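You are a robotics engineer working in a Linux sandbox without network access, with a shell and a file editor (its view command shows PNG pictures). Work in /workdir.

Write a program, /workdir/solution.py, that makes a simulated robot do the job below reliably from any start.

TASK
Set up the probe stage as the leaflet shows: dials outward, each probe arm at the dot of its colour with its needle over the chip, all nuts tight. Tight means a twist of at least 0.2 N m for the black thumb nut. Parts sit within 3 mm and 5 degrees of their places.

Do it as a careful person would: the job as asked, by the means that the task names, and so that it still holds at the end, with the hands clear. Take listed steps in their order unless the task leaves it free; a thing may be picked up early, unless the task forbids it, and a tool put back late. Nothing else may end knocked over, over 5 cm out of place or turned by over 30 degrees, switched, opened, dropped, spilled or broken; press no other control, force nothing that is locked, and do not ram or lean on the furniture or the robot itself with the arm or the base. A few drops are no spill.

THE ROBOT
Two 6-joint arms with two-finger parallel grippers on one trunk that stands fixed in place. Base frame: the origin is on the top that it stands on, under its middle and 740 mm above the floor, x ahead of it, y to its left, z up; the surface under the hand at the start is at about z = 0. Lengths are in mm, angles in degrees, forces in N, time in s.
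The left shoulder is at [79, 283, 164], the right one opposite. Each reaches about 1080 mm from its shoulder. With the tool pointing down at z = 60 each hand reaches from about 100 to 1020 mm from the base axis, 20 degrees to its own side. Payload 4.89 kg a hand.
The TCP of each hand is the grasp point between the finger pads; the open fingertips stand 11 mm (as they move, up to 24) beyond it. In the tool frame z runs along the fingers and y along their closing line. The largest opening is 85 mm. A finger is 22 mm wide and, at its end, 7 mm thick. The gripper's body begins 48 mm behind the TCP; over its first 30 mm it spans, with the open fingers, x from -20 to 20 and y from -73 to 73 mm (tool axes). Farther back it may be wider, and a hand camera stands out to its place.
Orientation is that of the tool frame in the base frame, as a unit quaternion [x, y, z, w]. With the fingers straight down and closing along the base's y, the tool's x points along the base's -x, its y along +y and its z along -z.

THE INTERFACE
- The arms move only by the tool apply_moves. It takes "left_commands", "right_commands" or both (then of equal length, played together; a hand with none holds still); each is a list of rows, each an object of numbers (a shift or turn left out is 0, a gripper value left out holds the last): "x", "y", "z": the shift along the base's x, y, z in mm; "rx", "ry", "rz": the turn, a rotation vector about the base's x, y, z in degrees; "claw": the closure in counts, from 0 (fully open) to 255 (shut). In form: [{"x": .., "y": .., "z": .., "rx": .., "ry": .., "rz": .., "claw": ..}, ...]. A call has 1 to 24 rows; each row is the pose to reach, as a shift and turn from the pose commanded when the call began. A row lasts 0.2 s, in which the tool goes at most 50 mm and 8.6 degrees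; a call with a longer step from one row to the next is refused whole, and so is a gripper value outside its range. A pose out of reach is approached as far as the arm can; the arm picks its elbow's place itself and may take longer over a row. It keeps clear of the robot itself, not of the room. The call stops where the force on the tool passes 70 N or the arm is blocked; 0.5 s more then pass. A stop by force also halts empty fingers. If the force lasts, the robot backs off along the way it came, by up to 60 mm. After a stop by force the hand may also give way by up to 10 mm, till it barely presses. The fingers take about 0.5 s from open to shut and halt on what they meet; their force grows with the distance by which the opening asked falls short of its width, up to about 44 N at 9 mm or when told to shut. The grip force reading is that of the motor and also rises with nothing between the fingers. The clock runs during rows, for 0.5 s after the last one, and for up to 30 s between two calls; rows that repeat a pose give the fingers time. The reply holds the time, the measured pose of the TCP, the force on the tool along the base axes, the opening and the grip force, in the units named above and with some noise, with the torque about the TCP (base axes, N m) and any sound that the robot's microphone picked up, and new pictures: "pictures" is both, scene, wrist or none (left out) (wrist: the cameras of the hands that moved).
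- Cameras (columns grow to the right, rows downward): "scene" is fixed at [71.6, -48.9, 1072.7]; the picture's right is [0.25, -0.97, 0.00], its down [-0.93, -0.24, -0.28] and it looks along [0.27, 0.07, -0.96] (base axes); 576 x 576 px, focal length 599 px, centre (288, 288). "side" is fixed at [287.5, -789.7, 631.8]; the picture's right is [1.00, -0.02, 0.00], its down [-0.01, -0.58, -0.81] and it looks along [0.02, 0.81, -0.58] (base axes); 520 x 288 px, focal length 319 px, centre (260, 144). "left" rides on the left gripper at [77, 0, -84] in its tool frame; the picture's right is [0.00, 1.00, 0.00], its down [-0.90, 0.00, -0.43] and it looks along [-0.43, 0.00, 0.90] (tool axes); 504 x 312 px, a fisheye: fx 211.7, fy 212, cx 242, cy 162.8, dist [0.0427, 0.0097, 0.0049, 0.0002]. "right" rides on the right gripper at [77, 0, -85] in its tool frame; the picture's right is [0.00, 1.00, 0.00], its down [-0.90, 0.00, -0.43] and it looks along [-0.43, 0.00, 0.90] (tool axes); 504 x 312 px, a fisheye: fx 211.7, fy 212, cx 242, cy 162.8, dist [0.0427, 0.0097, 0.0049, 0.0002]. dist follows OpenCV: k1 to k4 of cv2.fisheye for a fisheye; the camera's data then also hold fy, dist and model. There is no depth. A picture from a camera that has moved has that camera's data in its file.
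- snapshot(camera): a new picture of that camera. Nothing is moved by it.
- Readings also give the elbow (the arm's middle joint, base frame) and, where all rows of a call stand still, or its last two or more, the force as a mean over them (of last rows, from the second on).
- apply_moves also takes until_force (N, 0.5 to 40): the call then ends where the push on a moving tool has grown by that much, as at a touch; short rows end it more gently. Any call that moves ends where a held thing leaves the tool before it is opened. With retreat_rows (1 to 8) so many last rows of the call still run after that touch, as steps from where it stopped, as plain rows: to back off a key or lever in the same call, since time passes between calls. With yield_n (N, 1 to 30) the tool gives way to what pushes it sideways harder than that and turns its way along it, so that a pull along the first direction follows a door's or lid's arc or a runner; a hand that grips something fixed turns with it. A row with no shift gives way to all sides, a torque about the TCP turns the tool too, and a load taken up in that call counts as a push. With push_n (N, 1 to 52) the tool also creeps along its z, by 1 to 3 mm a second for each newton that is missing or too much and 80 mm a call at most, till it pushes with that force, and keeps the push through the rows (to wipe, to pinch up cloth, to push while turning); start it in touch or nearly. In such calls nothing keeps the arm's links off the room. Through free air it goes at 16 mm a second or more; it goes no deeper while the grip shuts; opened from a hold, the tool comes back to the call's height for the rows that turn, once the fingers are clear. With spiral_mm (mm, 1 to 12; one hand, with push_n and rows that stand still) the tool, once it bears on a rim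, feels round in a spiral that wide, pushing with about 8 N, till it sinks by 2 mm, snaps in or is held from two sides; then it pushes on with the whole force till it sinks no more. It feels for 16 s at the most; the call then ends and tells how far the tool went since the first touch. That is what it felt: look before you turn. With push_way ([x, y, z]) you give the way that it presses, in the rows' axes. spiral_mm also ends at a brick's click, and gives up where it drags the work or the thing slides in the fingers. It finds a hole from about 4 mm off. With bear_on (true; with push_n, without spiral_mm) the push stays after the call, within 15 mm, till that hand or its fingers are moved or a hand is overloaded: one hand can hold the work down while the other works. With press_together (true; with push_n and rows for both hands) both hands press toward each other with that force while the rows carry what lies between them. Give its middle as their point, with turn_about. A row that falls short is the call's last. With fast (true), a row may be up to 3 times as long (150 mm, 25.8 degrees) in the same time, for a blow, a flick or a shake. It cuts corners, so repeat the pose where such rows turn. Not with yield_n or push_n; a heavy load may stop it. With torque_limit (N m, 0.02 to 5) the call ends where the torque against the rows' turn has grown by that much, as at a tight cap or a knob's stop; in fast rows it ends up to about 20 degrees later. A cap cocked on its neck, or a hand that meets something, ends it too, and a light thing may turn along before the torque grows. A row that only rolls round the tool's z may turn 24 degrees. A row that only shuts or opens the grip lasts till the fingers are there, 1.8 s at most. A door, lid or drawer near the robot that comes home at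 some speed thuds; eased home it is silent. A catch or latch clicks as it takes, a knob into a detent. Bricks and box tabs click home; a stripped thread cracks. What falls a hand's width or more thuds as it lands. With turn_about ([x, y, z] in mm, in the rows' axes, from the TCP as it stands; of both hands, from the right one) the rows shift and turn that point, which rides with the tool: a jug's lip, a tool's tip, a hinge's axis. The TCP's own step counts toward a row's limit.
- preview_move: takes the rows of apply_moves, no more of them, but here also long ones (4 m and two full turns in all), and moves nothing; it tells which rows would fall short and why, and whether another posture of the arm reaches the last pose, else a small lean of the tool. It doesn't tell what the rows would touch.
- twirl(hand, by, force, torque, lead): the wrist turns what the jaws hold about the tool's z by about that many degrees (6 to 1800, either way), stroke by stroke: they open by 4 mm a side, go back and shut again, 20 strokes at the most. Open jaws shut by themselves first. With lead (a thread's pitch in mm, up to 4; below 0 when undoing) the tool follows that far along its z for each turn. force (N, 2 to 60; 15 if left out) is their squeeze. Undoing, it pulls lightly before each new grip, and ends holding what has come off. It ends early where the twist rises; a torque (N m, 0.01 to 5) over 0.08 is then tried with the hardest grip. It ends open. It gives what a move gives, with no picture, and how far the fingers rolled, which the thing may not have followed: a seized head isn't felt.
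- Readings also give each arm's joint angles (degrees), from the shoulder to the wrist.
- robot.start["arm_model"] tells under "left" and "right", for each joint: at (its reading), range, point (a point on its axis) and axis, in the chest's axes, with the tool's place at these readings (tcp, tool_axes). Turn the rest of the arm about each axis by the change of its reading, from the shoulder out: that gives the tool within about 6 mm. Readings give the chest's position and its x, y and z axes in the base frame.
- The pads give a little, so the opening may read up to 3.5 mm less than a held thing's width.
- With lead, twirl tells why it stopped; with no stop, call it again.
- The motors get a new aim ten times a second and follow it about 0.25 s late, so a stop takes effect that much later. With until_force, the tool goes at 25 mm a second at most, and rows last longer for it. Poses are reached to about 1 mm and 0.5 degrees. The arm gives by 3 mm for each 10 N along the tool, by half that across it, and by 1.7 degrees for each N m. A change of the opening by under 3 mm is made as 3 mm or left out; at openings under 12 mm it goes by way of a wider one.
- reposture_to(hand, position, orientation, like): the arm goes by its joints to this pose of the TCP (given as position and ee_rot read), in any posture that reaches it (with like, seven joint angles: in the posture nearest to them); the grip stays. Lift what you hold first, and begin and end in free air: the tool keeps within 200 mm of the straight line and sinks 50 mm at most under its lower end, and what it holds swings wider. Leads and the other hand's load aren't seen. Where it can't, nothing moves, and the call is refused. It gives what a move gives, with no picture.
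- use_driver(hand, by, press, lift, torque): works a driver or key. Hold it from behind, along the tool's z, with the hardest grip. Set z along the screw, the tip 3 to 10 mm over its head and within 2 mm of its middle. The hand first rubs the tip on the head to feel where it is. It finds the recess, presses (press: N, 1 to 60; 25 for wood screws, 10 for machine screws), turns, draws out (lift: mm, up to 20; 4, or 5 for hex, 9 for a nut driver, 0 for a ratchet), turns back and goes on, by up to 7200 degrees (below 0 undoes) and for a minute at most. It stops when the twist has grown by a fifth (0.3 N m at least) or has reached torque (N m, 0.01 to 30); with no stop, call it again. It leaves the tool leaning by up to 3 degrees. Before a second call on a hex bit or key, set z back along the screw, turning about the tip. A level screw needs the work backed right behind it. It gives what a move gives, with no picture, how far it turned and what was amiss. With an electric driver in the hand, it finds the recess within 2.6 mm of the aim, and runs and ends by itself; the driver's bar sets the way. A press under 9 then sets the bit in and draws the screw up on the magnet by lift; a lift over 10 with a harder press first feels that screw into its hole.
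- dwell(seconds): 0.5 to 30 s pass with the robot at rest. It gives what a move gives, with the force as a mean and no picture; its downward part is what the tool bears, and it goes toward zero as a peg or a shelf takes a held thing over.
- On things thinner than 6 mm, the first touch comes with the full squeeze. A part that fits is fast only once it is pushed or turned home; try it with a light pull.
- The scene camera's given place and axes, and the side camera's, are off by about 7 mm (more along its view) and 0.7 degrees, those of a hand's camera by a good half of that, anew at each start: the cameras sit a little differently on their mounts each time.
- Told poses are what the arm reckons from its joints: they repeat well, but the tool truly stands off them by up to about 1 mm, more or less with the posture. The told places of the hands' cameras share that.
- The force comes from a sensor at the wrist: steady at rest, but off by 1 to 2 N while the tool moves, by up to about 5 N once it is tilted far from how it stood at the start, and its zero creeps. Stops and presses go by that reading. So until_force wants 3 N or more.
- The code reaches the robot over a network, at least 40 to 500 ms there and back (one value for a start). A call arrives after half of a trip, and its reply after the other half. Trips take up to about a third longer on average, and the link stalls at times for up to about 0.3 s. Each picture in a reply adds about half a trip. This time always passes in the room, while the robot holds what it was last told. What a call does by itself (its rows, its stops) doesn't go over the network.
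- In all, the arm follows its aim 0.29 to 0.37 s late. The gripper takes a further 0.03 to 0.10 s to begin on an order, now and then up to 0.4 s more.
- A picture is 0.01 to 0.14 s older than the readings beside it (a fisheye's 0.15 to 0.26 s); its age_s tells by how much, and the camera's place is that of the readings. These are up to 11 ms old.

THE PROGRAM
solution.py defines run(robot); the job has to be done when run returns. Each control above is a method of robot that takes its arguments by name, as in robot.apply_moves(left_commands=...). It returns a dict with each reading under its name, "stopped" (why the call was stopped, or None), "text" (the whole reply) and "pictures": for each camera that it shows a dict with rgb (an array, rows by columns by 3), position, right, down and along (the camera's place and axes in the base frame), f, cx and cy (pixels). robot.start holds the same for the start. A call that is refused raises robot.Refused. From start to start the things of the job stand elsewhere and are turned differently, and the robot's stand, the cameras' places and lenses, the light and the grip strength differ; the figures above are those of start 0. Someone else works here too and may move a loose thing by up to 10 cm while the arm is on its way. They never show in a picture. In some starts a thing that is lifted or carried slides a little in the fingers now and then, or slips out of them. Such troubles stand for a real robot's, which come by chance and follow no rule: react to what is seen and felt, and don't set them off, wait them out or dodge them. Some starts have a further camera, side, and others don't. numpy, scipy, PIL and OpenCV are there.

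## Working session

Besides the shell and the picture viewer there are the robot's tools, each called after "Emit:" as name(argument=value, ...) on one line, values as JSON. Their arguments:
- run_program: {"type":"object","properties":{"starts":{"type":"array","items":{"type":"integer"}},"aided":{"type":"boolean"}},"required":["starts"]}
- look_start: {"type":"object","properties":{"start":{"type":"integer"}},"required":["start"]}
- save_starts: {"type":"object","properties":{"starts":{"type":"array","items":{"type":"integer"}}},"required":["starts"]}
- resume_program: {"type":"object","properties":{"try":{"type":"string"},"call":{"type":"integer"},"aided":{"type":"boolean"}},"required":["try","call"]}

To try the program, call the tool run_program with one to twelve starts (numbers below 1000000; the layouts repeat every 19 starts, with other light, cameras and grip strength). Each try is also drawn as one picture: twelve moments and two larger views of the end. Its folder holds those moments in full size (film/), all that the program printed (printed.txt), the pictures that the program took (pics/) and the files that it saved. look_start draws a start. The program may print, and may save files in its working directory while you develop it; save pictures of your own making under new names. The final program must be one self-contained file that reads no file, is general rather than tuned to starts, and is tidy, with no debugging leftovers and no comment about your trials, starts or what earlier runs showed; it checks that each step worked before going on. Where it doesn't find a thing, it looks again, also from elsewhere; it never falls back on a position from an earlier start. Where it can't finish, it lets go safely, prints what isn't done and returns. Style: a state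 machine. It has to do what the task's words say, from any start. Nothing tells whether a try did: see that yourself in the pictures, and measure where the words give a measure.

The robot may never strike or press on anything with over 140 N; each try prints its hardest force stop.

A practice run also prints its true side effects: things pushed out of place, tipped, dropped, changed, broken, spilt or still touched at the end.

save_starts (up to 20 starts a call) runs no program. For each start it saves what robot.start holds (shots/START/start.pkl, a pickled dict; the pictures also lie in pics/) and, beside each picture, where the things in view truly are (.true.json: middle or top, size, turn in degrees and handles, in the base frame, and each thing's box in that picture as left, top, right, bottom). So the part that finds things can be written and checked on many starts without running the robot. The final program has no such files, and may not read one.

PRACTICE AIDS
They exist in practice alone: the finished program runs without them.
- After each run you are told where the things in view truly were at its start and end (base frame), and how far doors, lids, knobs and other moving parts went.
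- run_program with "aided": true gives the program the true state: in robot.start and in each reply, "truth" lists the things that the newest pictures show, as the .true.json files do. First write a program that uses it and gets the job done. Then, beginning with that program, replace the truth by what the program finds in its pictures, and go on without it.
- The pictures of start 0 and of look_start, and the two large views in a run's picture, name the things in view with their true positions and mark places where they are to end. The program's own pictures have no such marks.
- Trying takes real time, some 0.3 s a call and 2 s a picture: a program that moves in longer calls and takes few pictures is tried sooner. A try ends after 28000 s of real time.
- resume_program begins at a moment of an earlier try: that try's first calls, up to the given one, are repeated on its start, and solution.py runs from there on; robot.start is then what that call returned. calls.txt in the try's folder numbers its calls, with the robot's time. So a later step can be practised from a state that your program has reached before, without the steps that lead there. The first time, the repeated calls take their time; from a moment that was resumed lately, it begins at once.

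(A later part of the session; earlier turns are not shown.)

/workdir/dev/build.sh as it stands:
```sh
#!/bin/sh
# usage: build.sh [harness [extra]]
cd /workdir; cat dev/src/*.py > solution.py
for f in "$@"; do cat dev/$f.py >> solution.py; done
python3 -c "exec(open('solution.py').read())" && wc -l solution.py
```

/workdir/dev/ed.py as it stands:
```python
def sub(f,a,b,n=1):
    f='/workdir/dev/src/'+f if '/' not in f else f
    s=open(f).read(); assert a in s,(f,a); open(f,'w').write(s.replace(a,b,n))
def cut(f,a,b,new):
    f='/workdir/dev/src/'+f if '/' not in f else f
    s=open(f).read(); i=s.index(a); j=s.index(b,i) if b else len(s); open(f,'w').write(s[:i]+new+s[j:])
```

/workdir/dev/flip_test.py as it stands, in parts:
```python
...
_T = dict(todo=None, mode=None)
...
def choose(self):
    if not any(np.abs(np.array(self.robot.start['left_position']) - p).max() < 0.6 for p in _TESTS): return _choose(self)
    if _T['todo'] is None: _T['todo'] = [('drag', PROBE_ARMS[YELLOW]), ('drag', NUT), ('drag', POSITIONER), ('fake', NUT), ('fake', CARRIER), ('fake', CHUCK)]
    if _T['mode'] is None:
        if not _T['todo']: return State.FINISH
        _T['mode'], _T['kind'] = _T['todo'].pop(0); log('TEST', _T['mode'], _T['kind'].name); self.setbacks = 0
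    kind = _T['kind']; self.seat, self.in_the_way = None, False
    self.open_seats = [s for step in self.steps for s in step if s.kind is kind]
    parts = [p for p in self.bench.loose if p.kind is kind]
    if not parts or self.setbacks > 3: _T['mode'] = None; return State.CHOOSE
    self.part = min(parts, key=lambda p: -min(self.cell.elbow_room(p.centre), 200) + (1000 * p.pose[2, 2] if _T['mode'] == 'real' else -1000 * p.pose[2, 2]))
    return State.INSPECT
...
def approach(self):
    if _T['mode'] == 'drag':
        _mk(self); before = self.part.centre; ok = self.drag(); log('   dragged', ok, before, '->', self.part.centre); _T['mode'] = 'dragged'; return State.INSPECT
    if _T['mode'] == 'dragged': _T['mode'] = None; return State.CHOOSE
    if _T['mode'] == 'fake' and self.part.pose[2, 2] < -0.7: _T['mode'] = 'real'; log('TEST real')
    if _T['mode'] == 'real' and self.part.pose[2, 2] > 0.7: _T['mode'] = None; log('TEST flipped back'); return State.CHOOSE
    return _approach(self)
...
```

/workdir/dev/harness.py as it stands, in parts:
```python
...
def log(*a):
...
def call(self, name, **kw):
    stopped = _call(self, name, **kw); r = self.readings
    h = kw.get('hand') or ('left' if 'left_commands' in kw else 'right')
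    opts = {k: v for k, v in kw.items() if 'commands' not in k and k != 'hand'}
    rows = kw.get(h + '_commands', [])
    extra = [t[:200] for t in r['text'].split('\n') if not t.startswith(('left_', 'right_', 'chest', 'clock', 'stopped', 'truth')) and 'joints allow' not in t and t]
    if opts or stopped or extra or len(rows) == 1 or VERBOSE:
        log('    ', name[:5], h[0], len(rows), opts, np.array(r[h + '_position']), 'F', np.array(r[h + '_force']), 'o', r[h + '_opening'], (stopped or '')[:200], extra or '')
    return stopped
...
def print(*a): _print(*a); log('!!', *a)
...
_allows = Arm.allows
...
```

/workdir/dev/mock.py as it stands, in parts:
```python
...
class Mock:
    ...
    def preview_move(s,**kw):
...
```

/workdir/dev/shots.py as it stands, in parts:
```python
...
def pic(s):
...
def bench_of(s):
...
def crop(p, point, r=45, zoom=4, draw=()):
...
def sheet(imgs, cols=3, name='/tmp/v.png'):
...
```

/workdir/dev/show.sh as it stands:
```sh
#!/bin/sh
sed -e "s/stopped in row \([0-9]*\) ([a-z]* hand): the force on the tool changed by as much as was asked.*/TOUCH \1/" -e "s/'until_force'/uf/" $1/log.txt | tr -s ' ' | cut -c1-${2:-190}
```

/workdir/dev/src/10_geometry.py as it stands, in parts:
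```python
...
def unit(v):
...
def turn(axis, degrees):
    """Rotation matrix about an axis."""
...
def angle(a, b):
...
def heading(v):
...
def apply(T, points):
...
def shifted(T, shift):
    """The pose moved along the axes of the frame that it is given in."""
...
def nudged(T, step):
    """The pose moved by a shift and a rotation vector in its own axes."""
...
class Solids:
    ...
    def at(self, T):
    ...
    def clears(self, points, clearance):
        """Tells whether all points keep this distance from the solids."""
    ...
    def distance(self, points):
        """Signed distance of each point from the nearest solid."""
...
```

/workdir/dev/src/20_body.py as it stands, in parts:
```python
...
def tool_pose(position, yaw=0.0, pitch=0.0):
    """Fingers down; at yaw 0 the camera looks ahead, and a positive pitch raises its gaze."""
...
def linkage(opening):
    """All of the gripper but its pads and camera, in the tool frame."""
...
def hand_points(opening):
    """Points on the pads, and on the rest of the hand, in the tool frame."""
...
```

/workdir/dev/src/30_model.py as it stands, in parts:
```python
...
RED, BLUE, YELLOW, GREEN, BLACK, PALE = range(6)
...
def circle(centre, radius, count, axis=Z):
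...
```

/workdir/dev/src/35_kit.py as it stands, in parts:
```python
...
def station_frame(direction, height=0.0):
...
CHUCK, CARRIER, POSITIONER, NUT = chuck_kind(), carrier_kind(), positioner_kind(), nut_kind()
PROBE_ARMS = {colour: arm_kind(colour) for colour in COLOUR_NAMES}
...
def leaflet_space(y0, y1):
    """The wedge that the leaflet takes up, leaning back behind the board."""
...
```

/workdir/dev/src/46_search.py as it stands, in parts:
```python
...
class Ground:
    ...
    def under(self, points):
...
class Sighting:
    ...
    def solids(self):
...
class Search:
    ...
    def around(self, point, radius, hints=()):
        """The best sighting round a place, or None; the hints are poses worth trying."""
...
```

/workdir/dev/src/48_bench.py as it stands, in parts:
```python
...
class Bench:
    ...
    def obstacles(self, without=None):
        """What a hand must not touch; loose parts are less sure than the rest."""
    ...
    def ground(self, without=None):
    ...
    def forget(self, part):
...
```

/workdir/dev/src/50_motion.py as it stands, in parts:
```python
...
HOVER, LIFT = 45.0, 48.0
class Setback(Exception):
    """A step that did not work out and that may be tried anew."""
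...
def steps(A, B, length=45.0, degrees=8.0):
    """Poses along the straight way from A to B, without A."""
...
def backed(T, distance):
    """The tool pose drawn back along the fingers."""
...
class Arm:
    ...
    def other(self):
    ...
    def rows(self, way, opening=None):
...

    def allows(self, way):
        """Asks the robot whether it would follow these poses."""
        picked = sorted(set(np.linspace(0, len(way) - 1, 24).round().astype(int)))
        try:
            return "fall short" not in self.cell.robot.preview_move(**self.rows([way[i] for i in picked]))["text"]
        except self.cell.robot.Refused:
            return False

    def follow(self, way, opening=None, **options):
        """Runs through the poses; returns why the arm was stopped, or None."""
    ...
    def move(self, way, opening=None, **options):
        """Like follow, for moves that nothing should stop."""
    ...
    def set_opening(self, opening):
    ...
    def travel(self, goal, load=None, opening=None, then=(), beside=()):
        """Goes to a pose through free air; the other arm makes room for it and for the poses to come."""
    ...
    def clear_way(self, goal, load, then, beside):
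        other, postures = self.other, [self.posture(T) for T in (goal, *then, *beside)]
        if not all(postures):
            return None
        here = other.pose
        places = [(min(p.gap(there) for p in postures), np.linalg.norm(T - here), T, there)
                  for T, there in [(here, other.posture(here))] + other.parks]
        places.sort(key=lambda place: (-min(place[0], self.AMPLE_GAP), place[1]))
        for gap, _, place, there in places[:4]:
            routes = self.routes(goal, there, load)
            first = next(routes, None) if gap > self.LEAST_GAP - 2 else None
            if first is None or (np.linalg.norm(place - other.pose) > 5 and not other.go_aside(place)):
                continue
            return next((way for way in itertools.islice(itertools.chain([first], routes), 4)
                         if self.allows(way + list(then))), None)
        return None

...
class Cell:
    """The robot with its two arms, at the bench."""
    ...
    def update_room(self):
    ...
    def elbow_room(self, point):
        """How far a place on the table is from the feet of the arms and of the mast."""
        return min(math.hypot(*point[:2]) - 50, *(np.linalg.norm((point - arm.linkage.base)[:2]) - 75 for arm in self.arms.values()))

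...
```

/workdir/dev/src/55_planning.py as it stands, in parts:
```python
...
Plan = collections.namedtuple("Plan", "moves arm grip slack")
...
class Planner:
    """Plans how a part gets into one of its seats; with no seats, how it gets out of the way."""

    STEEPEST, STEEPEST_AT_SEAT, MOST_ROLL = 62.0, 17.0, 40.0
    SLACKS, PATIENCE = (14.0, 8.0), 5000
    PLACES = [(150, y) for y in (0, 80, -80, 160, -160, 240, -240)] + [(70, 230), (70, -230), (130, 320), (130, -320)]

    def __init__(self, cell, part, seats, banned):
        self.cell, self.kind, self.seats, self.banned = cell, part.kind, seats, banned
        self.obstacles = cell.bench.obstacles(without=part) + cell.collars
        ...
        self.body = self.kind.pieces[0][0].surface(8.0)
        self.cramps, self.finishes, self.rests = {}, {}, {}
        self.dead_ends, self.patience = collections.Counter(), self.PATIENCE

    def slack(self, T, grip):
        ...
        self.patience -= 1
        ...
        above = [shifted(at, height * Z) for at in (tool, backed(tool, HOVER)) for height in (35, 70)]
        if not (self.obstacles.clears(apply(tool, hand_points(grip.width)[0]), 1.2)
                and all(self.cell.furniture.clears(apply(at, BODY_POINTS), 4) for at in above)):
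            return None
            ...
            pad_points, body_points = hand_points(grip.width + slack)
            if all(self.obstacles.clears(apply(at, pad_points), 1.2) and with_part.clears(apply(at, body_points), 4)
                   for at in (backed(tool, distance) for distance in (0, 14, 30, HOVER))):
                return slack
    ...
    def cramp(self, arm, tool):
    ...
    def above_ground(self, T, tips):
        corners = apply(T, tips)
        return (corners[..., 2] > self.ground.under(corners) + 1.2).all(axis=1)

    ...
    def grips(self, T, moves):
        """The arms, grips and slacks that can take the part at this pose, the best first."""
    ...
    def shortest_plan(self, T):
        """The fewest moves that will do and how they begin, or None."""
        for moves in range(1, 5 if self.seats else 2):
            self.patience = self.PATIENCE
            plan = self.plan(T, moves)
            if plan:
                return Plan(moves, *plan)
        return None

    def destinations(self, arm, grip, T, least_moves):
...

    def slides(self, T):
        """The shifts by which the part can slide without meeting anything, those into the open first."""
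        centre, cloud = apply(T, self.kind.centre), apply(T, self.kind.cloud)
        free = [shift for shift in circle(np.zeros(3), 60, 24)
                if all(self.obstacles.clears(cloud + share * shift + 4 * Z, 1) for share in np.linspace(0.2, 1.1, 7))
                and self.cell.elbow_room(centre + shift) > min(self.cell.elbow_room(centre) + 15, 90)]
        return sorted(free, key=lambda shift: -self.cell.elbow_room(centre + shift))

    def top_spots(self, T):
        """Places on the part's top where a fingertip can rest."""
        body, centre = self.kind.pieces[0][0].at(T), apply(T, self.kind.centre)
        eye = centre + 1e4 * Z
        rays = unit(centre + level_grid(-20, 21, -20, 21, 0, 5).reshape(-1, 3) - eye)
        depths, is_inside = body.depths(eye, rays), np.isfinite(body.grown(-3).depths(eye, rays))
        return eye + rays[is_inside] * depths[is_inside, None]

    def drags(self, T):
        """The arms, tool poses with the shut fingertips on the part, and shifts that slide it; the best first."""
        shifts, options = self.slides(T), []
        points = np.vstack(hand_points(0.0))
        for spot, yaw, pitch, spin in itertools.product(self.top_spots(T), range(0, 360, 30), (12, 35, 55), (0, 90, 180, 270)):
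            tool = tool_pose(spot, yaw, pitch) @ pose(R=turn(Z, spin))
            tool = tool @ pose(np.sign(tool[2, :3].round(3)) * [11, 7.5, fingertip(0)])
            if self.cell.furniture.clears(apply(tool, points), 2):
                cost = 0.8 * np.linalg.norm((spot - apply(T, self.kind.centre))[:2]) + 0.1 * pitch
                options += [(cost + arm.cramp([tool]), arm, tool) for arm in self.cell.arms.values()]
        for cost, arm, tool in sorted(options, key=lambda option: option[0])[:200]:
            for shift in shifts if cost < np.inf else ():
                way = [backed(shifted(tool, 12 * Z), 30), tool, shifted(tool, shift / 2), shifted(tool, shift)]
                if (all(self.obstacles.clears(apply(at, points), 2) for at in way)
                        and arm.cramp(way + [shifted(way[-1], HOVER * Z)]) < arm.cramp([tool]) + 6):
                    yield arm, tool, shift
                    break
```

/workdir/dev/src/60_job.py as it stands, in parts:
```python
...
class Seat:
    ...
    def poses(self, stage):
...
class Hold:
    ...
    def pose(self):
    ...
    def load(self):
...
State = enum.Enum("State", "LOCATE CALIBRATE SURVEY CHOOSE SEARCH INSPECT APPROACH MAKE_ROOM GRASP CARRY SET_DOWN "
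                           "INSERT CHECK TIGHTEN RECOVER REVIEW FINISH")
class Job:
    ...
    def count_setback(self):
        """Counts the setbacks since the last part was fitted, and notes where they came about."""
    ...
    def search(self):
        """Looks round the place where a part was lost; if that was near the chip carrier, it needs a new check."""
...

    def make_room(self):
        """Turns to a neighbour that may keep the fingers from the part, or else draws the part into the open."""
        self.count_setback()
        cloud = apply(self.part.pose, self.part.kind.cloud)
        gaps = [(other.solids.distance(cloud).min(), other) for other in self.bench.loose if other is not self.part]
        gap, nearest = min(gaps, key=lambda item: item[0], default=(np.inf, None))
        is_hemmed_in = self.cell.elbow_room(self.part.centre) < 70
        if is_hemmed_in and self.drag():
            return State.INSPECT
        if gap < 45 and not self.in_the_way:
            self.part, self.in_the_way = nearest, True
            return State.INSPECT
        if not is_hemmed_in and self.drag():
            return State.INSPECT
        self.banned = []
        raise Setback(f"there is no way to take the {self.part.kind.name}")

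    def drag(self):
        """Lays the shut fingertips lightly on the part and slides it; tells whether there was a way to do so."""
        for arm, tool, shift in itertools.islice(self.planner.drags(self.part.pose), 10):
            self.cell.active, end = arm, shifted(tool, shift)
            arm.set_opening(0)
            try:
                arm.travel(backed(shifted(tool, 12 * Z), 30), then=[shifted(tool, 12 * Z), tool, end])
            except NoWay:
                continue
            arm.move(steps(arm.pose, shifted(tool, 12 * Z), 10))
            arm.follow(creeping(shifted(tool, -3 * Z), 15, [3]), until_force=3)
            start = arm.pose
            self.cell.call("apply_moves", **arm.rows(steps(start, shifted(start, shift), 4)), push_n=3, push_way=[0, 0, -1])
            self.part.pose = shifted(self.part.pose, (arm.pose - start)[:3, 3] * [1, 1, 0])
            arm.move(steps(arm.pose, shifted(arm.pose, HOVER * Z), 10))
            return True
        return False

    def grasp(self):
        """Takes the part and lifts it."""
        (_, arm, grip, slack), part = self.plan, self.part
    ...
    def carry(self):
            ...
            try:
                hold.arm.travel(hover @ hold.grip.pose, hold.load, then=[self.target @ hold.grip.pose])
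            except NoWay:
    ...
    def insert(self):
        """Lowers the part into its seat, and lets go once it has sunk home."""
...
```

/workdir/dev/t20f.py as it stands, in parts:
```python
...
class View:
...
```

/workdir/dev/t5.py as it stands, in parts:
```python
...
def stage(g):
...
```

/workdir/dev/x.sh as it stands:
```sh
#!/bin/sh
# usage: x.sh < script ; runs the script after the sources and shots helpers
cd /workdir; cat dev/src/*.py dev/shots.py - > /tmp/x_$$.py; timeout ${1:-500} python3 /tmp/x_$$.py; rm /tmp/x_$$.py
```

```bash
cd /workdir; cat > /tmp/e.py <<'E'
import sys; sys.path.insert(0,'/workdir/dev')
from ed import *
cut('55_planning.py','    def slides(self, T):',None,'''    def slides(self, T):
        """The shifts by which the part can slide into the open without meeting anything."""
        centre, cloud = apply(T, self.kind.centre), apply(T, self.kind.cloud)
        return [shift for length in (55, 85) for shift in circle(np.zeros(3), length, 24)
                if all(self.obstacles.clears(cloud + share * shift + 4 * Z, 1) for share in np.linspace(0.15, 1.1, 9))
                and self.cell.elbow_room(centre + shift) > min(self.cell.elbow_room(centre) + 15, 90)]

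    def shove_way(self, T, shift, tool, aside):
        """Tool poses that take the shut fingertips from behind the part along a shift, just over the ground; or None."""
        pad_points, body_points = hand_points(0.0)
        tips, ahead = apply(tool, pad_points), unit(shift)
        tips = tips[tips[:, 2] < tips[:, 2].min() + 10]
        body, gap = self.kind.pieces[0][0].at(T), 4.0
        place = apply(T, self.kind.centre) + aside * np.cross(Z, ahead) - tips.mean(axis=0)
        track = [place + along * ahead for along in np.arange(-50, np.linalg.norm(shift), gap)]
        track = [at + (self.ground.under(at + tips) + 2 - (at + tips)[:, 2]).max() * Z for at in track]
        first = next((i for i, at in enumerate(track) if not body.clears(at + tips, 3)), 0)
        if not first or body.distance(track[min(first + 2, len(track) - 1)] + tips).min() > 0:
            return None
        way = [shifted(tool, at) for at in track[first - 1:first + round(np.linalg.norm(shift) / gap)]]
        entry, leave = ([backed(at, distance) for distance in (0, 14, 30, HOVER)] for at in (way[0], way[-1]))
        points, whole = np.vstack([pad_points, body_points]), self.kind.solids.at(T)
        is_free = (all(whole.clears(apply(at, points), 2) for at in entry)
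                   and all(self.obstacles.clears(apply(at, points), 1.2) for at in way[::2] + entry + leave))
        return way if is_free else None

    def shoves(self, T):
        """The arms and ways that push the part into the open, the best first."""
        centre, options = apply(T, self.kind.centre), []
        for shift, yaw, pitch, spin, aside in itertools.product(self.slides(T), (0, 90, -90), (10, 35, 55),
                                                                (0, 90, 180, 270), (0, 4, -4)):
            tool = tool_pose((0, 0, 0), heading(shift) + yaw, pitch) @ pose(R=turn(Z, spin))
            skew = 0 if self.kind.is_round else 1 - np.abs(unit(shift) @ T[:3, :3]).max()
            cost = 0.1 * pitch + 3 * abs(aside) + 100 * skew - 0.5 * min(self.cell.elbow_room(centre + shift), 100)
            options.append((cost, shift, tool, aside))
        for _, shift, tool, aside in sorted(options, key=lambda option: option[0]):
            way = self.shove_way(T, shift, tool, aside)
            for arm in self.cell.arms.values() if way else ():
                if arm.cramp(way[::4] + [way[-1], backed(way[0], HOVER), backed(way[-1], HOVER)]) < 60:
                    yield arm, way


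''')
cut('60_job.py','    def make_room(self):','    def grasp(self):','''    def make_room(self):
        """Turns to a neighbour that may keep the fingers from the part, or else pushes the part into the open."""
        self.count_setback()
        cloud = apply(self.part.pose, self.part.kind.cloud)
        gaps = [(other.solids.distance(cloud).min(), other) for other in self.bench.loose if other is not self.part]
        gap, nearest = min(gaps, key=lambda item: item[0], default=(np.inf, None))
        is_hemmed_in = self.cell.elbow_room(self.part.centre) < 70
        if is_hemmed_in and self.shove():
            return State.SEARCH
        if gap < 45 and not self.in_the_way:
            self.part, self.in_the_way = nearest, True
            return State.INSPECT
        if not is_hemmed_in and self.shove():
            return State.SEARCH
        self.banned = []
        raise Setback(f"there is no way to take the {self.part.kind.name}")

    def shove(self):
        """Slides the part along before the shut fingertips; tells whether there was a way to do so."""
        for arm, way in itertools.islice(self.planner.shoves(self.part.pose), 16):
            self.cell.active = arm
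            arm.set_opening(0)
            try:
                arm.travel(backed(way[0], HOVER), then=way[::3] + [backed(way[-1], HOVER)])
            except NoWay:
                continue
            if arm.follow(steps(arm.pose, way[0], 4), until_force=5):
                raise Setback(f"the fingers touched something on their way to the {self.part.kind.name}")
            arm.follow(way[1:], until_force=10)
            self.lost_at = self.part.centre + (arm.pose - way[0])[:3, 3]
            self.bench.forget(self.part)
            loose = shifted(arm.pose, 4 * unit((way[0] - way[-1])[:3, 3] * [1, 1, 0]))
            arm.move([loose] + steps(loose, backed(loose, HOVER), 12))
            return True
        return False

''')
sub('50_motion.py','''    def allows(self, way):
        """Asks the robot whether it would follow these poses."""
        picked = sorted(set(np.linspace(0, len(way) - 1, 24).round().astype(int)))
        try:
            return "fall short" not in self.cell.robot.preview_move(**self.rows([way[i] for i in picked]))["text"]
''','''    def allows(self, way, then=()):
        """Asks the robot whether it would follow a way, and reach some poses after it."""
        picked = [way[i] for i in sorted(set(np.linspace(len(way) - 1, 0, 24 - len(then)).round().astype(int)))]
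        try:
            return "fall short" not in self.cell.robot.preview_move(**self.rows([*picked, *then]))["text"]
''')
sub('50_motion.py','if self.allows(way + list(then))), None)','if self.allows(way, then)), None)')
sub('50_motion.py','''        """How far a place on the table is from the feet of the arms and of the mast."""
        return min(math.hypot(*point[:2]) - 50, *(np.linalg.norm((point - arm.linkage.base)[:2]) - 75 for arm in self.arms.values()))''','''        """How far a place is from the feet of the mast and the arms, and from the table's edges."""
        feet = [np.linalg.norm((point - arm.linkage.base)[:2]) - 75 for arm in self.arms.values()]
        return min(math.hypot(*point[:2]) - 50, *feet, point[0] + 60, 595 - abs(point[1]))''')
sub('60_job.py','''                hold.arm.travel(hover @ hold.grip.pose, hold.load, then=[self.target @ hold.grip.pose])''','''                tool = self.target @ hold.grip.pose
                hold.arm.travel(hover @ hold.grip.pose, hold.load, then=[tool, backed(tool, HOVER)])''')
sub('/workdir/dev/harness.py','''def allows(self, way):
    r = _allows(self, way)
    if not r:
        picked = sorted(set(np.linspace(0, len(way) - 1, 24).round().astype(int)))
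        try: t = self.cell.robot.preview_move(**self.rows([way[i] for i in picked]))["text"]''','''def allows(self, way, then=()):
    r = _allows(self, way, then)
    if not r:
        picked = [way[i] for i in sorted(set(np.linspace(len(way) - 1, 0, 24 - len(then)).round().astype(int)))]
        try: t = self.cell.robot.preview_move(**self.rows([*picked, *then]))["text"]''')
sub('/workdir/dev/harness.py',"and 'joints allow' not in t and t]","and 'joints allow' not in t and not t.startswith(('head pan', 'stops so far')) and t]")
E
python3 /tmp/e.py
cat > /tmp/s.py <<'E'
import time
for run,k,idx,name in (('016_start7',7,127,'thumb nut'),('016_start7',7,134,'thumb nut'),('016_start15',15,100,'yellow probe arm'),('016_start15',15,77,'red probe arm'),('016_start6',6,93,'blue probe arm')):
    S=load(run); s=S[idx]; cell=Cell(Mock(k)); b=bench_of(s); b.leaflet=leaflet_space(-300,300); cell.bench=b; cell.update_room()
    prev=S[idx-1]['part'][1]
    part=min((p for p in b.loose if p.kind.name==name),key=lambda p:np.linalg.norm(p.pose[:3,3]-prev[:3,3]))
    if 'nut' in name or 'blue' in name:
        b0=bench_of(S[idx-1]); p0=min((p for p in b0.loose if p.kind.name==name),key=lambda p:np.linalg.norm(p.pose[:3,3]-prev[:3,3]))
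        part.pose=b0.search(p0.kind,[View(pic(x),b0) for x in S[idx-2:idx]],p0).around(p0.centre,14,[p0.pose]).pose
    print(run,name,part.centre,'tilt',angle(part.pose[:3,2],Z),'yaw',heading(part.pose[:,0]))
    P=Planner(cell,part,[],[]); t=time.time(); print(' slides',len(P.slides(part.pose)))
    for arm,way in itertools.islice(P.shoves(part.pose),6):
        print('  %.1fs'%(time.time()-t),arm.hand,way[0][:3,3],way[-1][:3,3],'z',way[0][:3,2],'y',way[0][:3,1],'cramp',arm.cramp(way), 'mind %.0f'%min(np.linalg.norm((T[:3,3]-a.linkage.base)[:2]) for T in way for a in cell.arms.values()))
    print('  %.1fs'%(time.time()-t))
E
cat dev/mock.py /tmp/s.py | dev/x.sh 400
```

```text
016_start7 thumb nut [ 154.18 -471.72   10.85] tilt 34.33532497371185 yaw 121.99088140472405
 slides 3
  0.3s right [ 178.2  -450.95   33.9 ] [ 136.2  -523.69   25.9 ] z [-0.5   0.29 -0.82] y [-0.71  0.41  0.57] cramp 35.56398741610536 mind 118
  0.3s right [ 178.2  -450.95   33.9 ] [ 136.2  -523.69   25.9 ] z [-0.5   0.29 -0.82] y [ 0.71 -0.41 -0.57] cramp 39.535500536420756 mind 118
  1.0s
016_start7 thumb nut [ 155.84 -471.83    9.96] tilt 13.846086563919114 yaw 108.92656599978002
 slides 2
  0.6s right [ 183.31 -453.06   33.9 ] [ 141.31 -525.8    25.9 ] z [-0.5   0.29 -0.82] y [-0.71  0.41  0.57] cramp 12.49442844049716 mind 123
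  0.6s right [ 183.31 -453.06   33.9 ] [ 141.31 -525.8    25.9 ] z [-0.5   0.29 -0.82] y [ 0.71 -0.41 -0.57] cramp 16.264388866722356 mind 123
  0.7s
016_start15 yellow probe arm [ 124.35 -267.35    5.1 ] tilt 1.773506643403116 yaw -32.36101529926063
 slides 12
  0.1s left [ 159.67 -287.74   35.47] [  86.92 -245.74   27.47] z [-0.15  0.09 -0.98] y [-0.5  -0.87  0.  ] cramp 6.199732098020014 mind 164
  0.2s left [ 159.67 -287.74   35.47] [  86.92 -245.74   27.47] z [-0.15  0.09 -0.98] y [0.5  0.87 0.  ] cramp 6.198287332316397 mind 164
  0.2s left [ 159.98 -287.92   34.87] [  87.23 -245.92   26.87] z [-0.15  0.09 -0.98] y [ 0.85 -0.49 -0.17] cramp 0.7787419965416973 mind 164
  0.3s left [ 158.65 -283.94   35.47] [  85.9  -241.94   27.47] z [-0.09 -0.15 -0.98] y [ 0.87 -0.5   0.  ] cramp 0.0 mind 167
  0.3s left [ 162.29 -285.63   34.87] [  89.55 -243.63   26.87] z [-0.09 -0.15 -0.98] y [-0.49 -0.85  0.17] cramp 0.0 mind 168
  0.4s left [ 158.65 -283.94   35.47] [  85.9  -241.94   27.47] z [-0.09 -0.15 -0.98] y [-0.87  0.5   0.  ] cramp 8.63590396861661 mind 167
  0.4s
016_start15 red probe arm [ 221.16 -337.81   14.35] tilt 1.9644420657321466 yaw -124.53991062732553
 slides 0
  0.0s
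016_start6 blue probe arm [145.52 361.13   8.76] tilt 91.54197449505985 yaw 178.8038179314122
 slides 7
  1.4s left [173.   379.91  33.9 ] [131.   307.16  25.9 ] z [-0.5   0.29 -0.82] y [-0.71  0.41  0.57] cramp 26.738188376906024 mind 118
  1.4s right [173.   379.91  33.9 ] [131.   307.16  25.9 ] z [-0.5   0.29 -0.82] y [-0.71  0.41  0.57] cramp 24.276756425571172 mind 118
  1.5s left [173.   379.91  33.9 ] [131.   307.16  25.9 ] z [-0.5   0.29 -0.82] y [ 0.71 -0.41 -0.57] cramp 24.276756425586967 mind 118
  1.6s left [173.   379.91  33.9 ] [145.   331.41  25.9 ] z [-0.5   0.29 -0.82] y [-0.71  0.41  0.57] cramp 24.637817586904625 mind 118
  1.7s right [173.   379.91  33.9 ] [145.   331.41  25.9 ] z [-0.5   0.29 -0.82] y [-0.71  0.41  0.57] cramp 24.2767564255713 mind 118
  1.7s left [173.   379.91  33.9 ] [145.   331.41  25.9 ] z [-0.5   0.29 -0.82] y [ 0.71 -0.41 -0.57] cramp 24.27675642558703 mind 118
  1.7s
```

```bash
cd /workdir; dev/show.sh runs/016_start15 170 | grep -A7 "INSPECT red probe arm" | head -30
cat > /tmp/s.py <<'E'
import time
def setup(run,k,idx,name):
    S=load(run); s=S[idx-1]; cell=Cell(Mock(k)); b=bench_of(s); b.leaflet=leaflet_space(-300,300); cell.bench=b
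    prev=s['part'][1]
    part=min((p for p in b.loose if p.kind.name==name),key=lambda p:np.linalg.norm(p.pose[:3,3]-prev[:3,3]))
    part.pose=b.search(part.kind,[View(pic(x),b) for x in S[idx-2:idx]],part).around(part.centre,14,[part.pose]).pose
    cell.update_room()
    print(run,name,part.centre,'tilt',angle(part.pose[:3,2],Z),'yaw',heading(part.pose[:,0]))
    return S,cell,b,part
E
cp /tmp/s.py dev/setup.py
cat > /tmp/s.py <<'E'
S,cell,b,part=setup('016_start15',15,77,'red probe arm')
print([(p.kind.name,p.centre.round(0)) for p in b.loose if np.linalg.norm(p.centre-part.centre)<140])
sheet([crop(pic(S[i]),part.centre,90,3,[(part.kind,part.pose,(255,255,255))]) for i in (75,76)],2)
seats=[b.stage@station_frame(58,56)]
P=Planner(cell,part,seats,[])
for m in (1,2,3):
    P.patience=5000; g=list(itertools.islice(P.grips(part.pose,m),50)); print(m,len(g),P.patience)
S,cell,b,part=setup('016_start15',15,100,'yellow probe arm')
P=Planner(cell,part,[],[]); t=time.time(); print(' slides',len(P.slides(part.pose)))
for arm,way in itertools.islice(P.shoves(part.pose),10):
    print('  %.1fs'%(time.time()-t),arm.hand,way[0][:3,3],way[-1][:3,3],'z',way[0][:3,2],'y',way[0][:3,1],'cramp %.0f'%arm.cramp(way), 'mind %.0f'%min(np.linalg.norm((T[:3,3]-a.linkage.base)[:2]) for T in way for a in cell.arms.values()))
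E
cat dev/mock.py dev/setup.py /tmp/s.py | dev/x.sh 400
```

```text
 492.5 INSPECT red probe arm #75
 497.4 apply r 13 {} [ 311.7 -721.5 370.2] F [ 0.2 -0.2 0.5] o 85.3 ['head pan, tilt: [-8.8, 66.5]']
 501.3 apply r 13 {} [-137.2 -760.8 369.6] F [ 0.5 -0.3 0.2] o 85.3 ['head pan, tilt: [-8.8, 66.5]']
 503.3 apply l 5 {} [ 221.4 -335.2 91.6] F [ 0.7 -0.1 -0.7] o 85.3 ['head pan, tilt: [-8.8, 66.5]']
 508.2 apply l 17 {} [ 234.8 -343.9 91.5] F [-0.5 0.5 0.3] o 85.3 ['head pan, tilt: [-8.8, 66.5]']
 508.2 seen in [75, 76] [ 220.2 -339.4 8.3] yaw -124.5 tilt 2.0 sup 0.77 share 0.63 lead 148 | err [-0.6 -0.2 -0.5] yaw -125/-125 tilt 2/1
 508.2 APPROACH red probe arm #77
 508.2 MAKE_ROOM red probe arm #77
--
 566.5 INSPECT red probe arm #86
 569.8 apply l 7 {} [ 221.8 -336.6 91.7] F [ 0.5 0.1 -0.1] o 85.3 ['head pan, tilt: [-8.8, 66.5]']
 573.3 apply l 10 {} [ 234.2 -345. 90.5] F [-0.1 1.1 0.9] o 85.3 ['head pan, tilt: [-8.8, 66.5]']
 573.3 seen in [86, 87] [ 219.9 -339.4 8.2] yaw -124.1 tilt 0.0 sup 0.73 share 0.68 lead 122 | err [-0.9 -0.1 -1.3] yaw -124/-125 tilt 0/1
 573.3 APPROACH red probe arm #88
 573.3 plan 2 left lean 15/15 yaw -124 tip [9.4 0. 7.6] cost 23 slack 8
 575.8 apply l 1 {} [ 234.2 -345. 90.3] F [-0.2 1. 0.9] o 20.5 ['head pan, tilt: [-8.8, 66.5]']
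 577.9 apply r 5 {} [-263.1 -645.3 369.8] F [ 0.8 -0.6 0.1] o 85.3 ['head pan, tilt: [-8.8, 66.5]']
--
 599.1 INSPECT red probe arm #91
 601.2 apply l 5 {} [ 343.4 -338.4 91.7] F [-0.2 -0.4 0. ] o 85.3 ['head pan, tilt: [-8.8, 66.5]']
 605.5 apply l 14 {} [ 318.4 -326.4 86.2] F [ 1.2 -1.4 -0.4] o 85.3 ['head pan, tilt: [-8.8, 66.5]']
 605.5 seen in [91, 92] [ 341.4 -340.7 8. ] yaw -120.4 tilt 1.6 sup 0.78 share 0.71 lead 78 | err [-1. -0.6 -0.8] yaw -120/-120 tilt 2/1
 605.5 APPROACH red probe arm #93
 605.5 plan 1 right lean 2/0 yaw 60 tip [-2. 0. 6.1] cost 6 slack 14
 607.8 apply r 1 {} [-262.5 -645.2 369.6] F [ 0.8 0.1 -0.1] o 26.3 ['head pan, tilt: [-8.8, 66.5]']
 612.3 apply l 17 {} [429.4 285.4 369.4] F [-0.2 -0.1 0.2] o 85.3 ['head pan, tilt: [-8.8, 66.5]']
016_start15 red probe arm [ 221.16 -337.81   14.35] tilt 1.9644420657321466 yaw -124.53991062732553
[('red probe arm', array([ 221., -338.,   14.])), ('yellow probe arm', array([ 125., -326.,    7.]))]
1 0 4925
2 0 4795
3 0 4869
016_start15 yellow probe arm [ 124.35 -327.65    5.1 ] tilt 1.773506643403116 yaw -32.36101529926063
 slides 9
  0.2s left [ 161.41 -349.99   33.9 ] [ 102.01 -290.59   25.9 ] z [-0.41 -0.41 -0.82] y [-0.58 -0.58  0.57] cramp 9 mind 121
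  0.3s right [ 161.41 -349.99   33.9 ] [ 102.01 -290.59   25.9 ] z [-0.41 -0.41 -0.82] y [-0.58 -0.58  0.57] cramp 10 mind 121
  0.3s left [ 156.4  -349.34   27.91] [  97.   -289.95   27.91] z [-0.41 -0.41 -0.82] y [-0.71  0.71  0.  ] cramp 6 mind 118
  0.3s left [ 161.41 -349.99   33.9 ] [ 102.01 -290.59   25.9 ] z [-0.41 -0.41 -0.82] y [ 0.58  0.58 -0.57] cramp 9 mind 121
  0.4s right [ 161.41 -349.99   33.9 ] [ 102.01 -290.59   25.9 ] z [-0.41 -0.41 -0.82] y [ 0.58  0.58 -0.57] cramp 12 mind 121
  0.6s left [ 165.93 -339.64   33.9 ] [  93.18 -297.64   25.9 ] z [-0.29 -0.5  -0.82] y [-0.41 -0.71  0.57] cramp 8 mind 123
  0.7s right [ 165.93 -339.64   33.9 ] [  93.18 -297.64   25.9 ] z [-0.29 -0.5  -0.82] y [-0.41 -0.71  0.57] cramp 9 mind 123
  0.7s left [ 160.92 -340.31   35.91] [  88.18 -298.31   27.91] z [-0.29 -0.5  -0.82] y [-0.87  0.5   0.  ] cramp 6 mind 120
  0.7s left [ 165.93 -339.64   33.9 ] [  93.18 -297.64   25.9 ] z [-0.29 -0.5  -0.82] y [ 0.41  0.71 -0.57] cramp 8 mind 123
  0.8s right [ 165.93 -339.64   33.9 ] [  93.18 -297.64   25.9 ] z [-0.29 -0.5  -0.82] y [ 0.41  0.71 -0.57] cramp 9 mind 123
```

View /tmp/v.png

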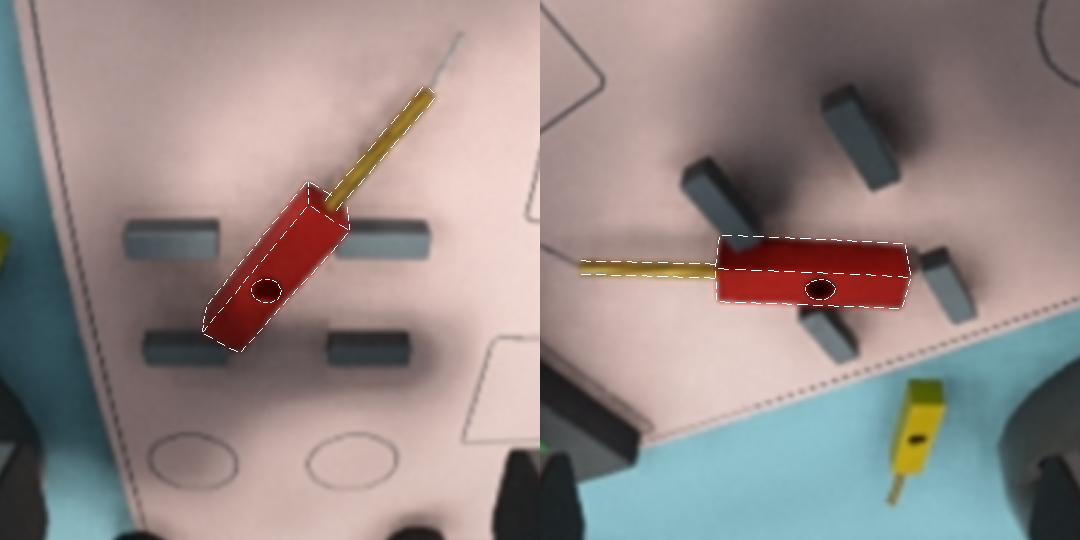

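```bash
cd /workdir; cat > /tmp/s.py <<'E'
S,cell,b,part=setup('016_start15',15,77,'red probe arm')
seats=[b.stage@station_frame(58,56)]
T0=part.pose.copy()
for sl in ((14.,8.),(14.,8.,5.)):
    Planner.SLACKS=sl; rng=np.random.default_rng(0); out=[]; t=time.time()
    for i in range(12):
        part.pose=nudged(T0,rng.normal(size=6)*[.7,.7,.4,.5,.5,.7]); P=Planner(cell,part,seats,[]); p=P.shortest_plan(part.pose)
        out.append(p and (p.moves,p.slack,round(p.grip.cost)))
    print(sl,out,time.time()-t)
E
cat dev/mock.py dev/setup.py /tmp/s.py | dev/x.sh 400
```

```text
016_start15 red probe arm [ 221.16 -337.81   14.35] tilt 1.9644420657321466 yaw -124.53991062732553
(14.0, 8.0) [(2, 8.0, 23), (2, 8.0, 28), None, (1, 8.0, 29), None, None, None, (2, 8.0, 28), (1, 14.0, 26), None, (1, 14.0, 26), (1, 14.0, 26)] 2.4740023612976074
(14.0, 8.0, 5.0) [(2, 5.0, 28), (2, 8.0, 28), None, (1, 8.0, 29), (2, 5.0, 28), None, (1, 5.0, 29), (2, 8.0, 28), (1, 14.0, 26), None, (1, 14.0, 26), (1, 14.0, 26)] 2.036654233932495
```

```bash
cd /workdir; cat > /tmp/e.py <<'E'
import sys; sys.path.insert(0,'/workdir/dev')
from ed import *
f='55_planning.py'
sub(f,'SLACKS, PATIENCE = (14.0, 8.0), 5000','SLACKS, CLEARANCES, PATIENCE = (14.0, 8.0, 5.0), (1.2, 0.2), 5000')
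sub(f,'''        self.cramps, self.finishes, self.rests = {}, {}, {}
        self.dead_ends, self.patience = collections.Counter(), self.PATIENCE
''','''        self.cramps, self.finishes, self.rests, self.dead_ends = {}, {}, {}, collections.Counter()
        self.clearance, self.patience = self.CLEARANCES[0], self.PATIENCE
''')
sub(f,'hand_points(grip.width)[0]), 1.2)','hand_points(grip.width)[0]), self.clearance)')
sub(f,'''            if all(self.obstacles.clears(apply(at, pad_points), 1.2) and with_part.clears(apply(at, body_points), 4)
''','''            if all(self.obstacles.clears(apply(at, pad_points), self.clearance) and with_part.clears(apply(at, body_points), 4)
''')
sub(f,'self.ground.under(corners) + 1.2)','self.ground.under(corners) + self.clearance)')
sub(f,'''        """The fewest moves that will do and how they begin, or None."""
        for moves in range(1, 5 if self.seats else 2):
            self.patience = self.PATIENCE
            plan = self.plan(T, moves)
            if plan:
                return Plan(moves, *plan)
        return None
''','''        """The fewest moves that will do and how they begin, or None; the fingers pass close only where they must."""
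        for clearance in self.CLEARANCES:
            self.clearance, self.finishes, self.dead_ends = clearance, {}, collections.Counter()
            for moves in range(1, 5 if self.seats else 2):
                self.patience = self.PATIENCE
                plan = self.plan(T, moves)
                if plan:
                    return Plan(moves, *plan)
        return None
''')
t='/workdir/dev/flip_test.py'
sub(t,"ok = self.drag(); log('   dragged', ok, before, '->', self.part.centre); _T['mode'] = 'dragged'; return State.INSPECT","ok = self.shove(); log('   dragged', ok, before, '->', self.lost_at); _T['mode'] = 'dragged'; return State.SEARCH if ok else State.INSPECT")
sub(t,"[('drag', PROBE_ARMS[YELLOW]), ('drag', NUT), ('drag', POSITIONER), ('fake', NUT), ('fake', CARRIER), ('fake', CHUCK)]","[('drag', PROBE_ARMS[YELLOW]), ('drag', NUT), ('drag', POSITIONER), ('drag', CARRIER), ('drag', CHUCK), ('drag', PROBE_ARMS[RED]), ('fake', NUT)]")
E
python3 /tmp/e.py; cat > /tmp/s.py <<'E'
S,cell,b,part=setup('016_start15',15,77,'red probe arm')
seats=[b.stage@station_frame(58,56)]
T0=part.pose.copy()
rng=np.random.default_rng(0); out=[]; t=time.time()
for i in range(12):
    part.pose=nudged(T0,rng.normal(size=6)*[.7,.7,.4,.5,.5,.7]); P=Planner(cell,part,seats,[]); p=P.shortest_plan(part.pose)
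    out.append(p and (p.moves,p.slack,round(p.grip.cost),P.clearance))
print(out,time.time()-t)
for idx in (127,134,141,148,155):
    S,cell,b,part=setup('016_start7',7,idx,'thumb nut')
    P=Planner(cell,part,[b.stage@station_frame(-58,75.5)@pose(R=turn(Z,y)) for y in range(0,360,30)],[]); p=P.shortest_plan(part.pose); print(p, P.clearance)
    print([s.round() for s in P.slides(part.pose)])
    n=0
    for shift, yaw, pitch, spin, aside in itertools.product(P.slides(part.pose), (0, 90, -90), (10, 35, 55),(0, 90, 180, 270), (0, 4, -4)):
        tool = tool_pose((0, 0, 0), heading(shift) + yaw, pitch) @ pose(R=turn(Z, spin)); w=P.shove_way(part.pose,shift,tool,aside)
        if w: print('   ',shift.round(),yaw,pitch,spin,aside,[round(a.cramp(w),0) for a in cell.arms.values()])
E
cat dev/mock.py dev/setup.py /tmp/s.py | dev/x.sh 500
```

```text
016_start15 red probe arm [ 221.16 -337.81   14.35] tilt 1.9644420657321466 yaw -124.53991062732553
[(2, 5.0, 28, 1.2), (2, 8.0, 28, 1.2), (1, 14.0, 26, 0.2), (1, 8.0, 29, 1.2), (2, 5.0, 28, 1.2), (1, 14.0, 15, 0.2), (1, 5.0, 29, 1.2), (2, 8.0, 28, 1.2), (1, 14.0, 26, 1.2), (1, 14.0, 15, 0.2), (1, 14.0, 26, 1.2), (1, 14.0, 26, 1.2)] 2.138824224472046
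016_start7 thumb nut [ 154.18 -471.72   10.85] tilt 34.33532497371185 yaw 121.99088140472405
None 0.2
[array([-14., -53.,   0.]), array([ -0., -55.,   0.]), array([-42., -74.,   0.])]
    [-42. -74.   0.] -90 35 90 0 [inf, 36.0]
    [-42. -74.   0.] -90 35 270 0 [inf, 40.0]
016_start7 thumb nut [ 155.84 -471.83    9.96] tilt 13.846086563919114 yaw 108.92656599978002
None 0.2
[array([-14., -53.,   0.]), array([-42., -74.,   0.])]
    [-42. -74.   0.] -90 35 90 4 [inf, 12.0]
    [-42. -74.   0.] -90 35 270 4 [inf, 16.0]
016_start7 thumb nut [ 156.06 -471.38    9.68] tilt 16.084218560168914 yaw -159.79973491374957
None 0.2
[array([-14., -53.,   0.]), array([-42., -74.,   0.])]
    [-42. -74.   0.] -90 35 90 4 [inf, 13.0]
    [-42. -74.   0.] -90 35 270 4 [inf, 17.0]
016_start7 thumb nut [ 154.91 -471.12   10.27] tilt 15.205982119223473 yaw 10.026160621193506
None 0.2
[array([-14., -53.,   0.]), array([ -0., -55.,   0.]), array([-42., -74.,   0.])]
    [-42. -74.   0.] -90 55 90 4 [inf, 7.0]
    [-42. -74.   0.] -90 55 270 4 [inf, 7.0]
016_start7 thumb nut [ 153.93 -470.72    9.75] tilt 12.625294987664642 yaw -21.51395933736369
None 0.2
[array([-14., -53.,   0.]), array([ -0., -55.,   0.]), array([-42., -74.,   0.])]
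```

```bash
cd /workdir; cat > /tmp/e.py <<'E'
import sys; sys.path.insert(0,'/workdir/dev')
from ed import *
f='55_planning.py'
sub(f,'''        tips, ahead = apply(tool, pad_points), unit(shift)
        tips = tips[tips[:, 2] < tips[:, 2].min() + 10]
        body, gap = self.kind.pieces[0][0].at(T), 4.0
        place = apply(T, self.kind.centre) + aside * np.cross(Z, ahead) - tips.mean(axis=0)
        track = [place + along * ahead for along in np.arange(-50, np.linalg.norm(shift), gap)]
        track = [at + (self.ground.under(at + tips) + 2 - (at + tips)[:, 2]).max() * Z for at in track]
        first = next((i for i, at in enumerate(track) if not body.clears(at + tips, 3)), 0)
        if not first or body.distance(track[min(first + 2, len(track) - 1)] + tips).min() > 0:
            return None
        way = [shifted(tool, at) for at in track[first - 1:first + round(np.linalg.norm(shift) / gap)]]
''','''        tips, ahead, across = apply(tool, pad_points), unit(shift), np.cross(Z, unit(shift))
        tips = tips[tips[:, 2] < tips[:, 2].min() + 10]
        if abs(aside) > np.ptp(tips @ across) / 2 - 1:
            return None
        place = apply(T, self.kind.centre) + aside * across - (tips.max(axis=0) + tips.min(axis=0)) / 2
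        track = [place + along * ahead for along in np.arange(-52, np.linalg.norm(shift), 4)]
        track = [at + (self.ground.under(at + tips) + 2 - (at + tips)[:, 2]).max() * Z for at in track]
        body = self.kind.pieces[0][0].at(T)
        first = next((i for i, at in enumerate(track[:14]) if not body.clears(at + tips, 3)), 0)
        if not first or body.clears(track[first + 2] + tips, 0):
            return None
        way = [shifted(tool, at) for at in track[first - 1:first + round(np.linalg.norm(shift) / 4)]]
''')
sub(f,'(0, 90, 180, 270), (0, 4, -4)):','(0, 90, 180, 270), (0, 4, -4, 8, -8)):')
sub(f,'for length in (55, 85) for','for length in (50, 70, 90) for')
E
python3 /tmp/e.py; cat > /tmp/s.py <<'E'
for run,k,idx,name in [('016_start7',7,i,'thumb nut') for i in (127,134,141,155,162)]+[('016_start15',15,100,'yellow probe arm')]:
    S,cell,b,part=setup(run,k,idx,name); t=time.time()
    P=Planner(cell,part,[],[])
    L=list(itertools.islice(P.shoves(part.pose),16)); print('  ',len(L),'%.1fs'%(time.time()-t))
    for arm,way in L[:4]:
        print('  ',arm.hand,way[0][:3,3],way[-1][:3,3],'z',way[0][:3,2],'y',way[0][:3,1],'cramp %.0f'%arm.cramp(way), 'collar %.1f'%min(cell.collars.distance(apply(T,np.vstack(hand_points(0.)))).min() for T in way))
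E
cat dev/mock.py dev/setup.py /tmp/s.py | dev/x.sh 500
```

```text
016_start7 thumb nut [ 154.18 -471.72   10.85] tilt 34.33532497371185 yaw 121.99088140472405
   5 2.2s
   right [ 177.2  -452.68   33.9 ] [ 143.2  -511.57   25.9 ] z [-0.5   0.29 -0.82] y [-0.71  0.41  0.57] cramp 34 collar 1.7
   right [ 177.2  -452.68   33.9 ] [ 143.2  -511.57   25.9 ] z [-0.5   0.29 -0.82] y [ 0.71 -0.41 -0.57] cramp 39 collar 1.7
   right [ 180.67 -454.68   33.9 ] [ 146.67 -513.57   25.9 ] z [-0.5   0.29 -0.82] y [-0.71  0.41  0.57] cramp 17 collar 4.5
   right [ 180.67 -454.68   33.9 ] [ 146.67 -513.57   25.9 ] z [-0.5   0.29 -0.82] y [ 0.71 -0.41 -0.57] cramp 21 collar 4.5
016_start7 thumb nut [ 155.84 -471.83    9.96] tilt 13.846086563919114 yaw 108.92656599978002
   12 1.5s
   right [ 182.32 -454.79   33.9 ] [ 148.32 -513.68   25.9 ] z [-0.5   0.29 -0.82] y [-0.71  0.41  0.57] cramp 12 collar 5.7
   right [ 182.32 -454.79   33.9 ] [ 148.32 -513.68   25.9 ] z [-0.5   0.29 -0.82] y [ 0.71 -0.41 -0.57] cramp 15 collar 5.7
   right [ 182.89 -455.12   29.87] [ 148.89 -514.01   21.87] z [-0.71  0.41 -0.57] y [-0.5   0.29  0.82] cramp 7 collar 1.7
   right [ 182.89 -455.12   29.87] [ 148.89 -514.01   21.87] z [-0.71  0.41 -0.57] y [ 0.5  -0.29 -0.82] cramp 7 collar 1.7
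016_start7 thumb nut [ 156.06 -471.38    9.68] tilt 16.084218560168914 yaw -159.79973491374957
   6 1.4s
   right [ 183.11 -454.67   29.87] [ 149.11 -513.56   21.87] z [-0.71  0.41 -0.57] y [-0.5   0.29  0.82] cramp 7 collar 1.7
   right [ 183.11 -454.67   29.87] [ 149.11 -513.56   21.87] z [-0.71  0.41 -0.57] y [ 0.5  -0.29 -0.82] cramp 7 collar 1.7
   right [ 181.73 -449.28   29.87] [ 164.13 -514.96   21.87] z [-0.79  0.21 -0.57] y [-0.55  0.15  0.82] cramp 7 collar 2.7
   right [ 181.73 -449.28   29.87] [ 164.13 -514.96   21.87] z [-0.79  0.21 -0.57] y [ 0.55 -0.15 -0.82] cramp 7 collar 2.7
016_start7 thumb nut [ 153.93 -470.72    9.75] tilt 12.625294987664642 yaw -21.51395933736369
   4 2.1s
   right [ 178.97 -448.44   33.9 ] [ 161.37 -514.12   25.9 ] z [-0.55  0.15 -0.82] y [-0.79  0.21  0.57] cramp 10 collar 4.9
   right [ 178.97 -448.44   33.9 ] [ 161.37 -514.12   25.9 ] z [-0.55  0.15 -0.82] y [ 0.79 -0.21 -0.57] cramp 10 collar 4.9
   right [ 178.97 -448.44   33.9 ] [ 166.54 -494.8    29.18] z [-0.55  0.15 -0.82] y [-0.79  0.21  0.57] cramp 10 collar 4.9
   right [ 178.97 -448.44   33.9 ] [ 166.54 -494.8    29.18] z [-0.55  0.15 -0.82] y [ 0.79 -0.21 -0.57] cramp 10 collar 4.9
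016_start7 thumb nut [ 150.56 -468.15    7.86] tilt 3.6144575198080813 yaw 174.73116156958704
   0 2.5s
016_start15 yellow probe arm [ 124.35 -327.65    5.1 ] tilt 1.773506643403116 yaw -32.36101529926063
   16 1.4s
   left [ 160.   -348.57   31.54] [  97.78 -286.34   25.9 ] z [-0.41 -0.41 -0.82] y [-0.58 -0.58  0.57] cramp 9 collar 5.8
   right [ 160.   -348.57   31.54] [  97.78 -286.34   25.9 ] z [-0.41 -0.41 -0.82] y [-0.58 -0.58  0.57] cramp 10 collar 5.8
   left [ 155.58 -347.33   27.91] [  93.35 -285.11   27.91] z [-0.41 -0.41 -0.82] y [-0.71  0.71  0.  ] cramp 6 collar 2.1
   left [ 160.   -348.57   31.54] [  97.78 -286.34   25.9 ] z [-0.41 -0.41 -0.82] y [ 0.58  0.58 -0.57] cramp 9 collar 5.8
```

```bash
cd /workdir; dev/build.sh; (timeout 300 python3 dev/t20.py 0 2>&1 | tail -3) ; dev/build.sh harness stop_early flip_test; python3 -c "import ast;ast.parse(open('solution.py').read())"
```

```text
2456 solution.py
The probe stage is set up and all nuts are tight.
sim 877 s, real 20 s, 158 pictures
0 calls 330 cpu 20
2607 solution.py
```

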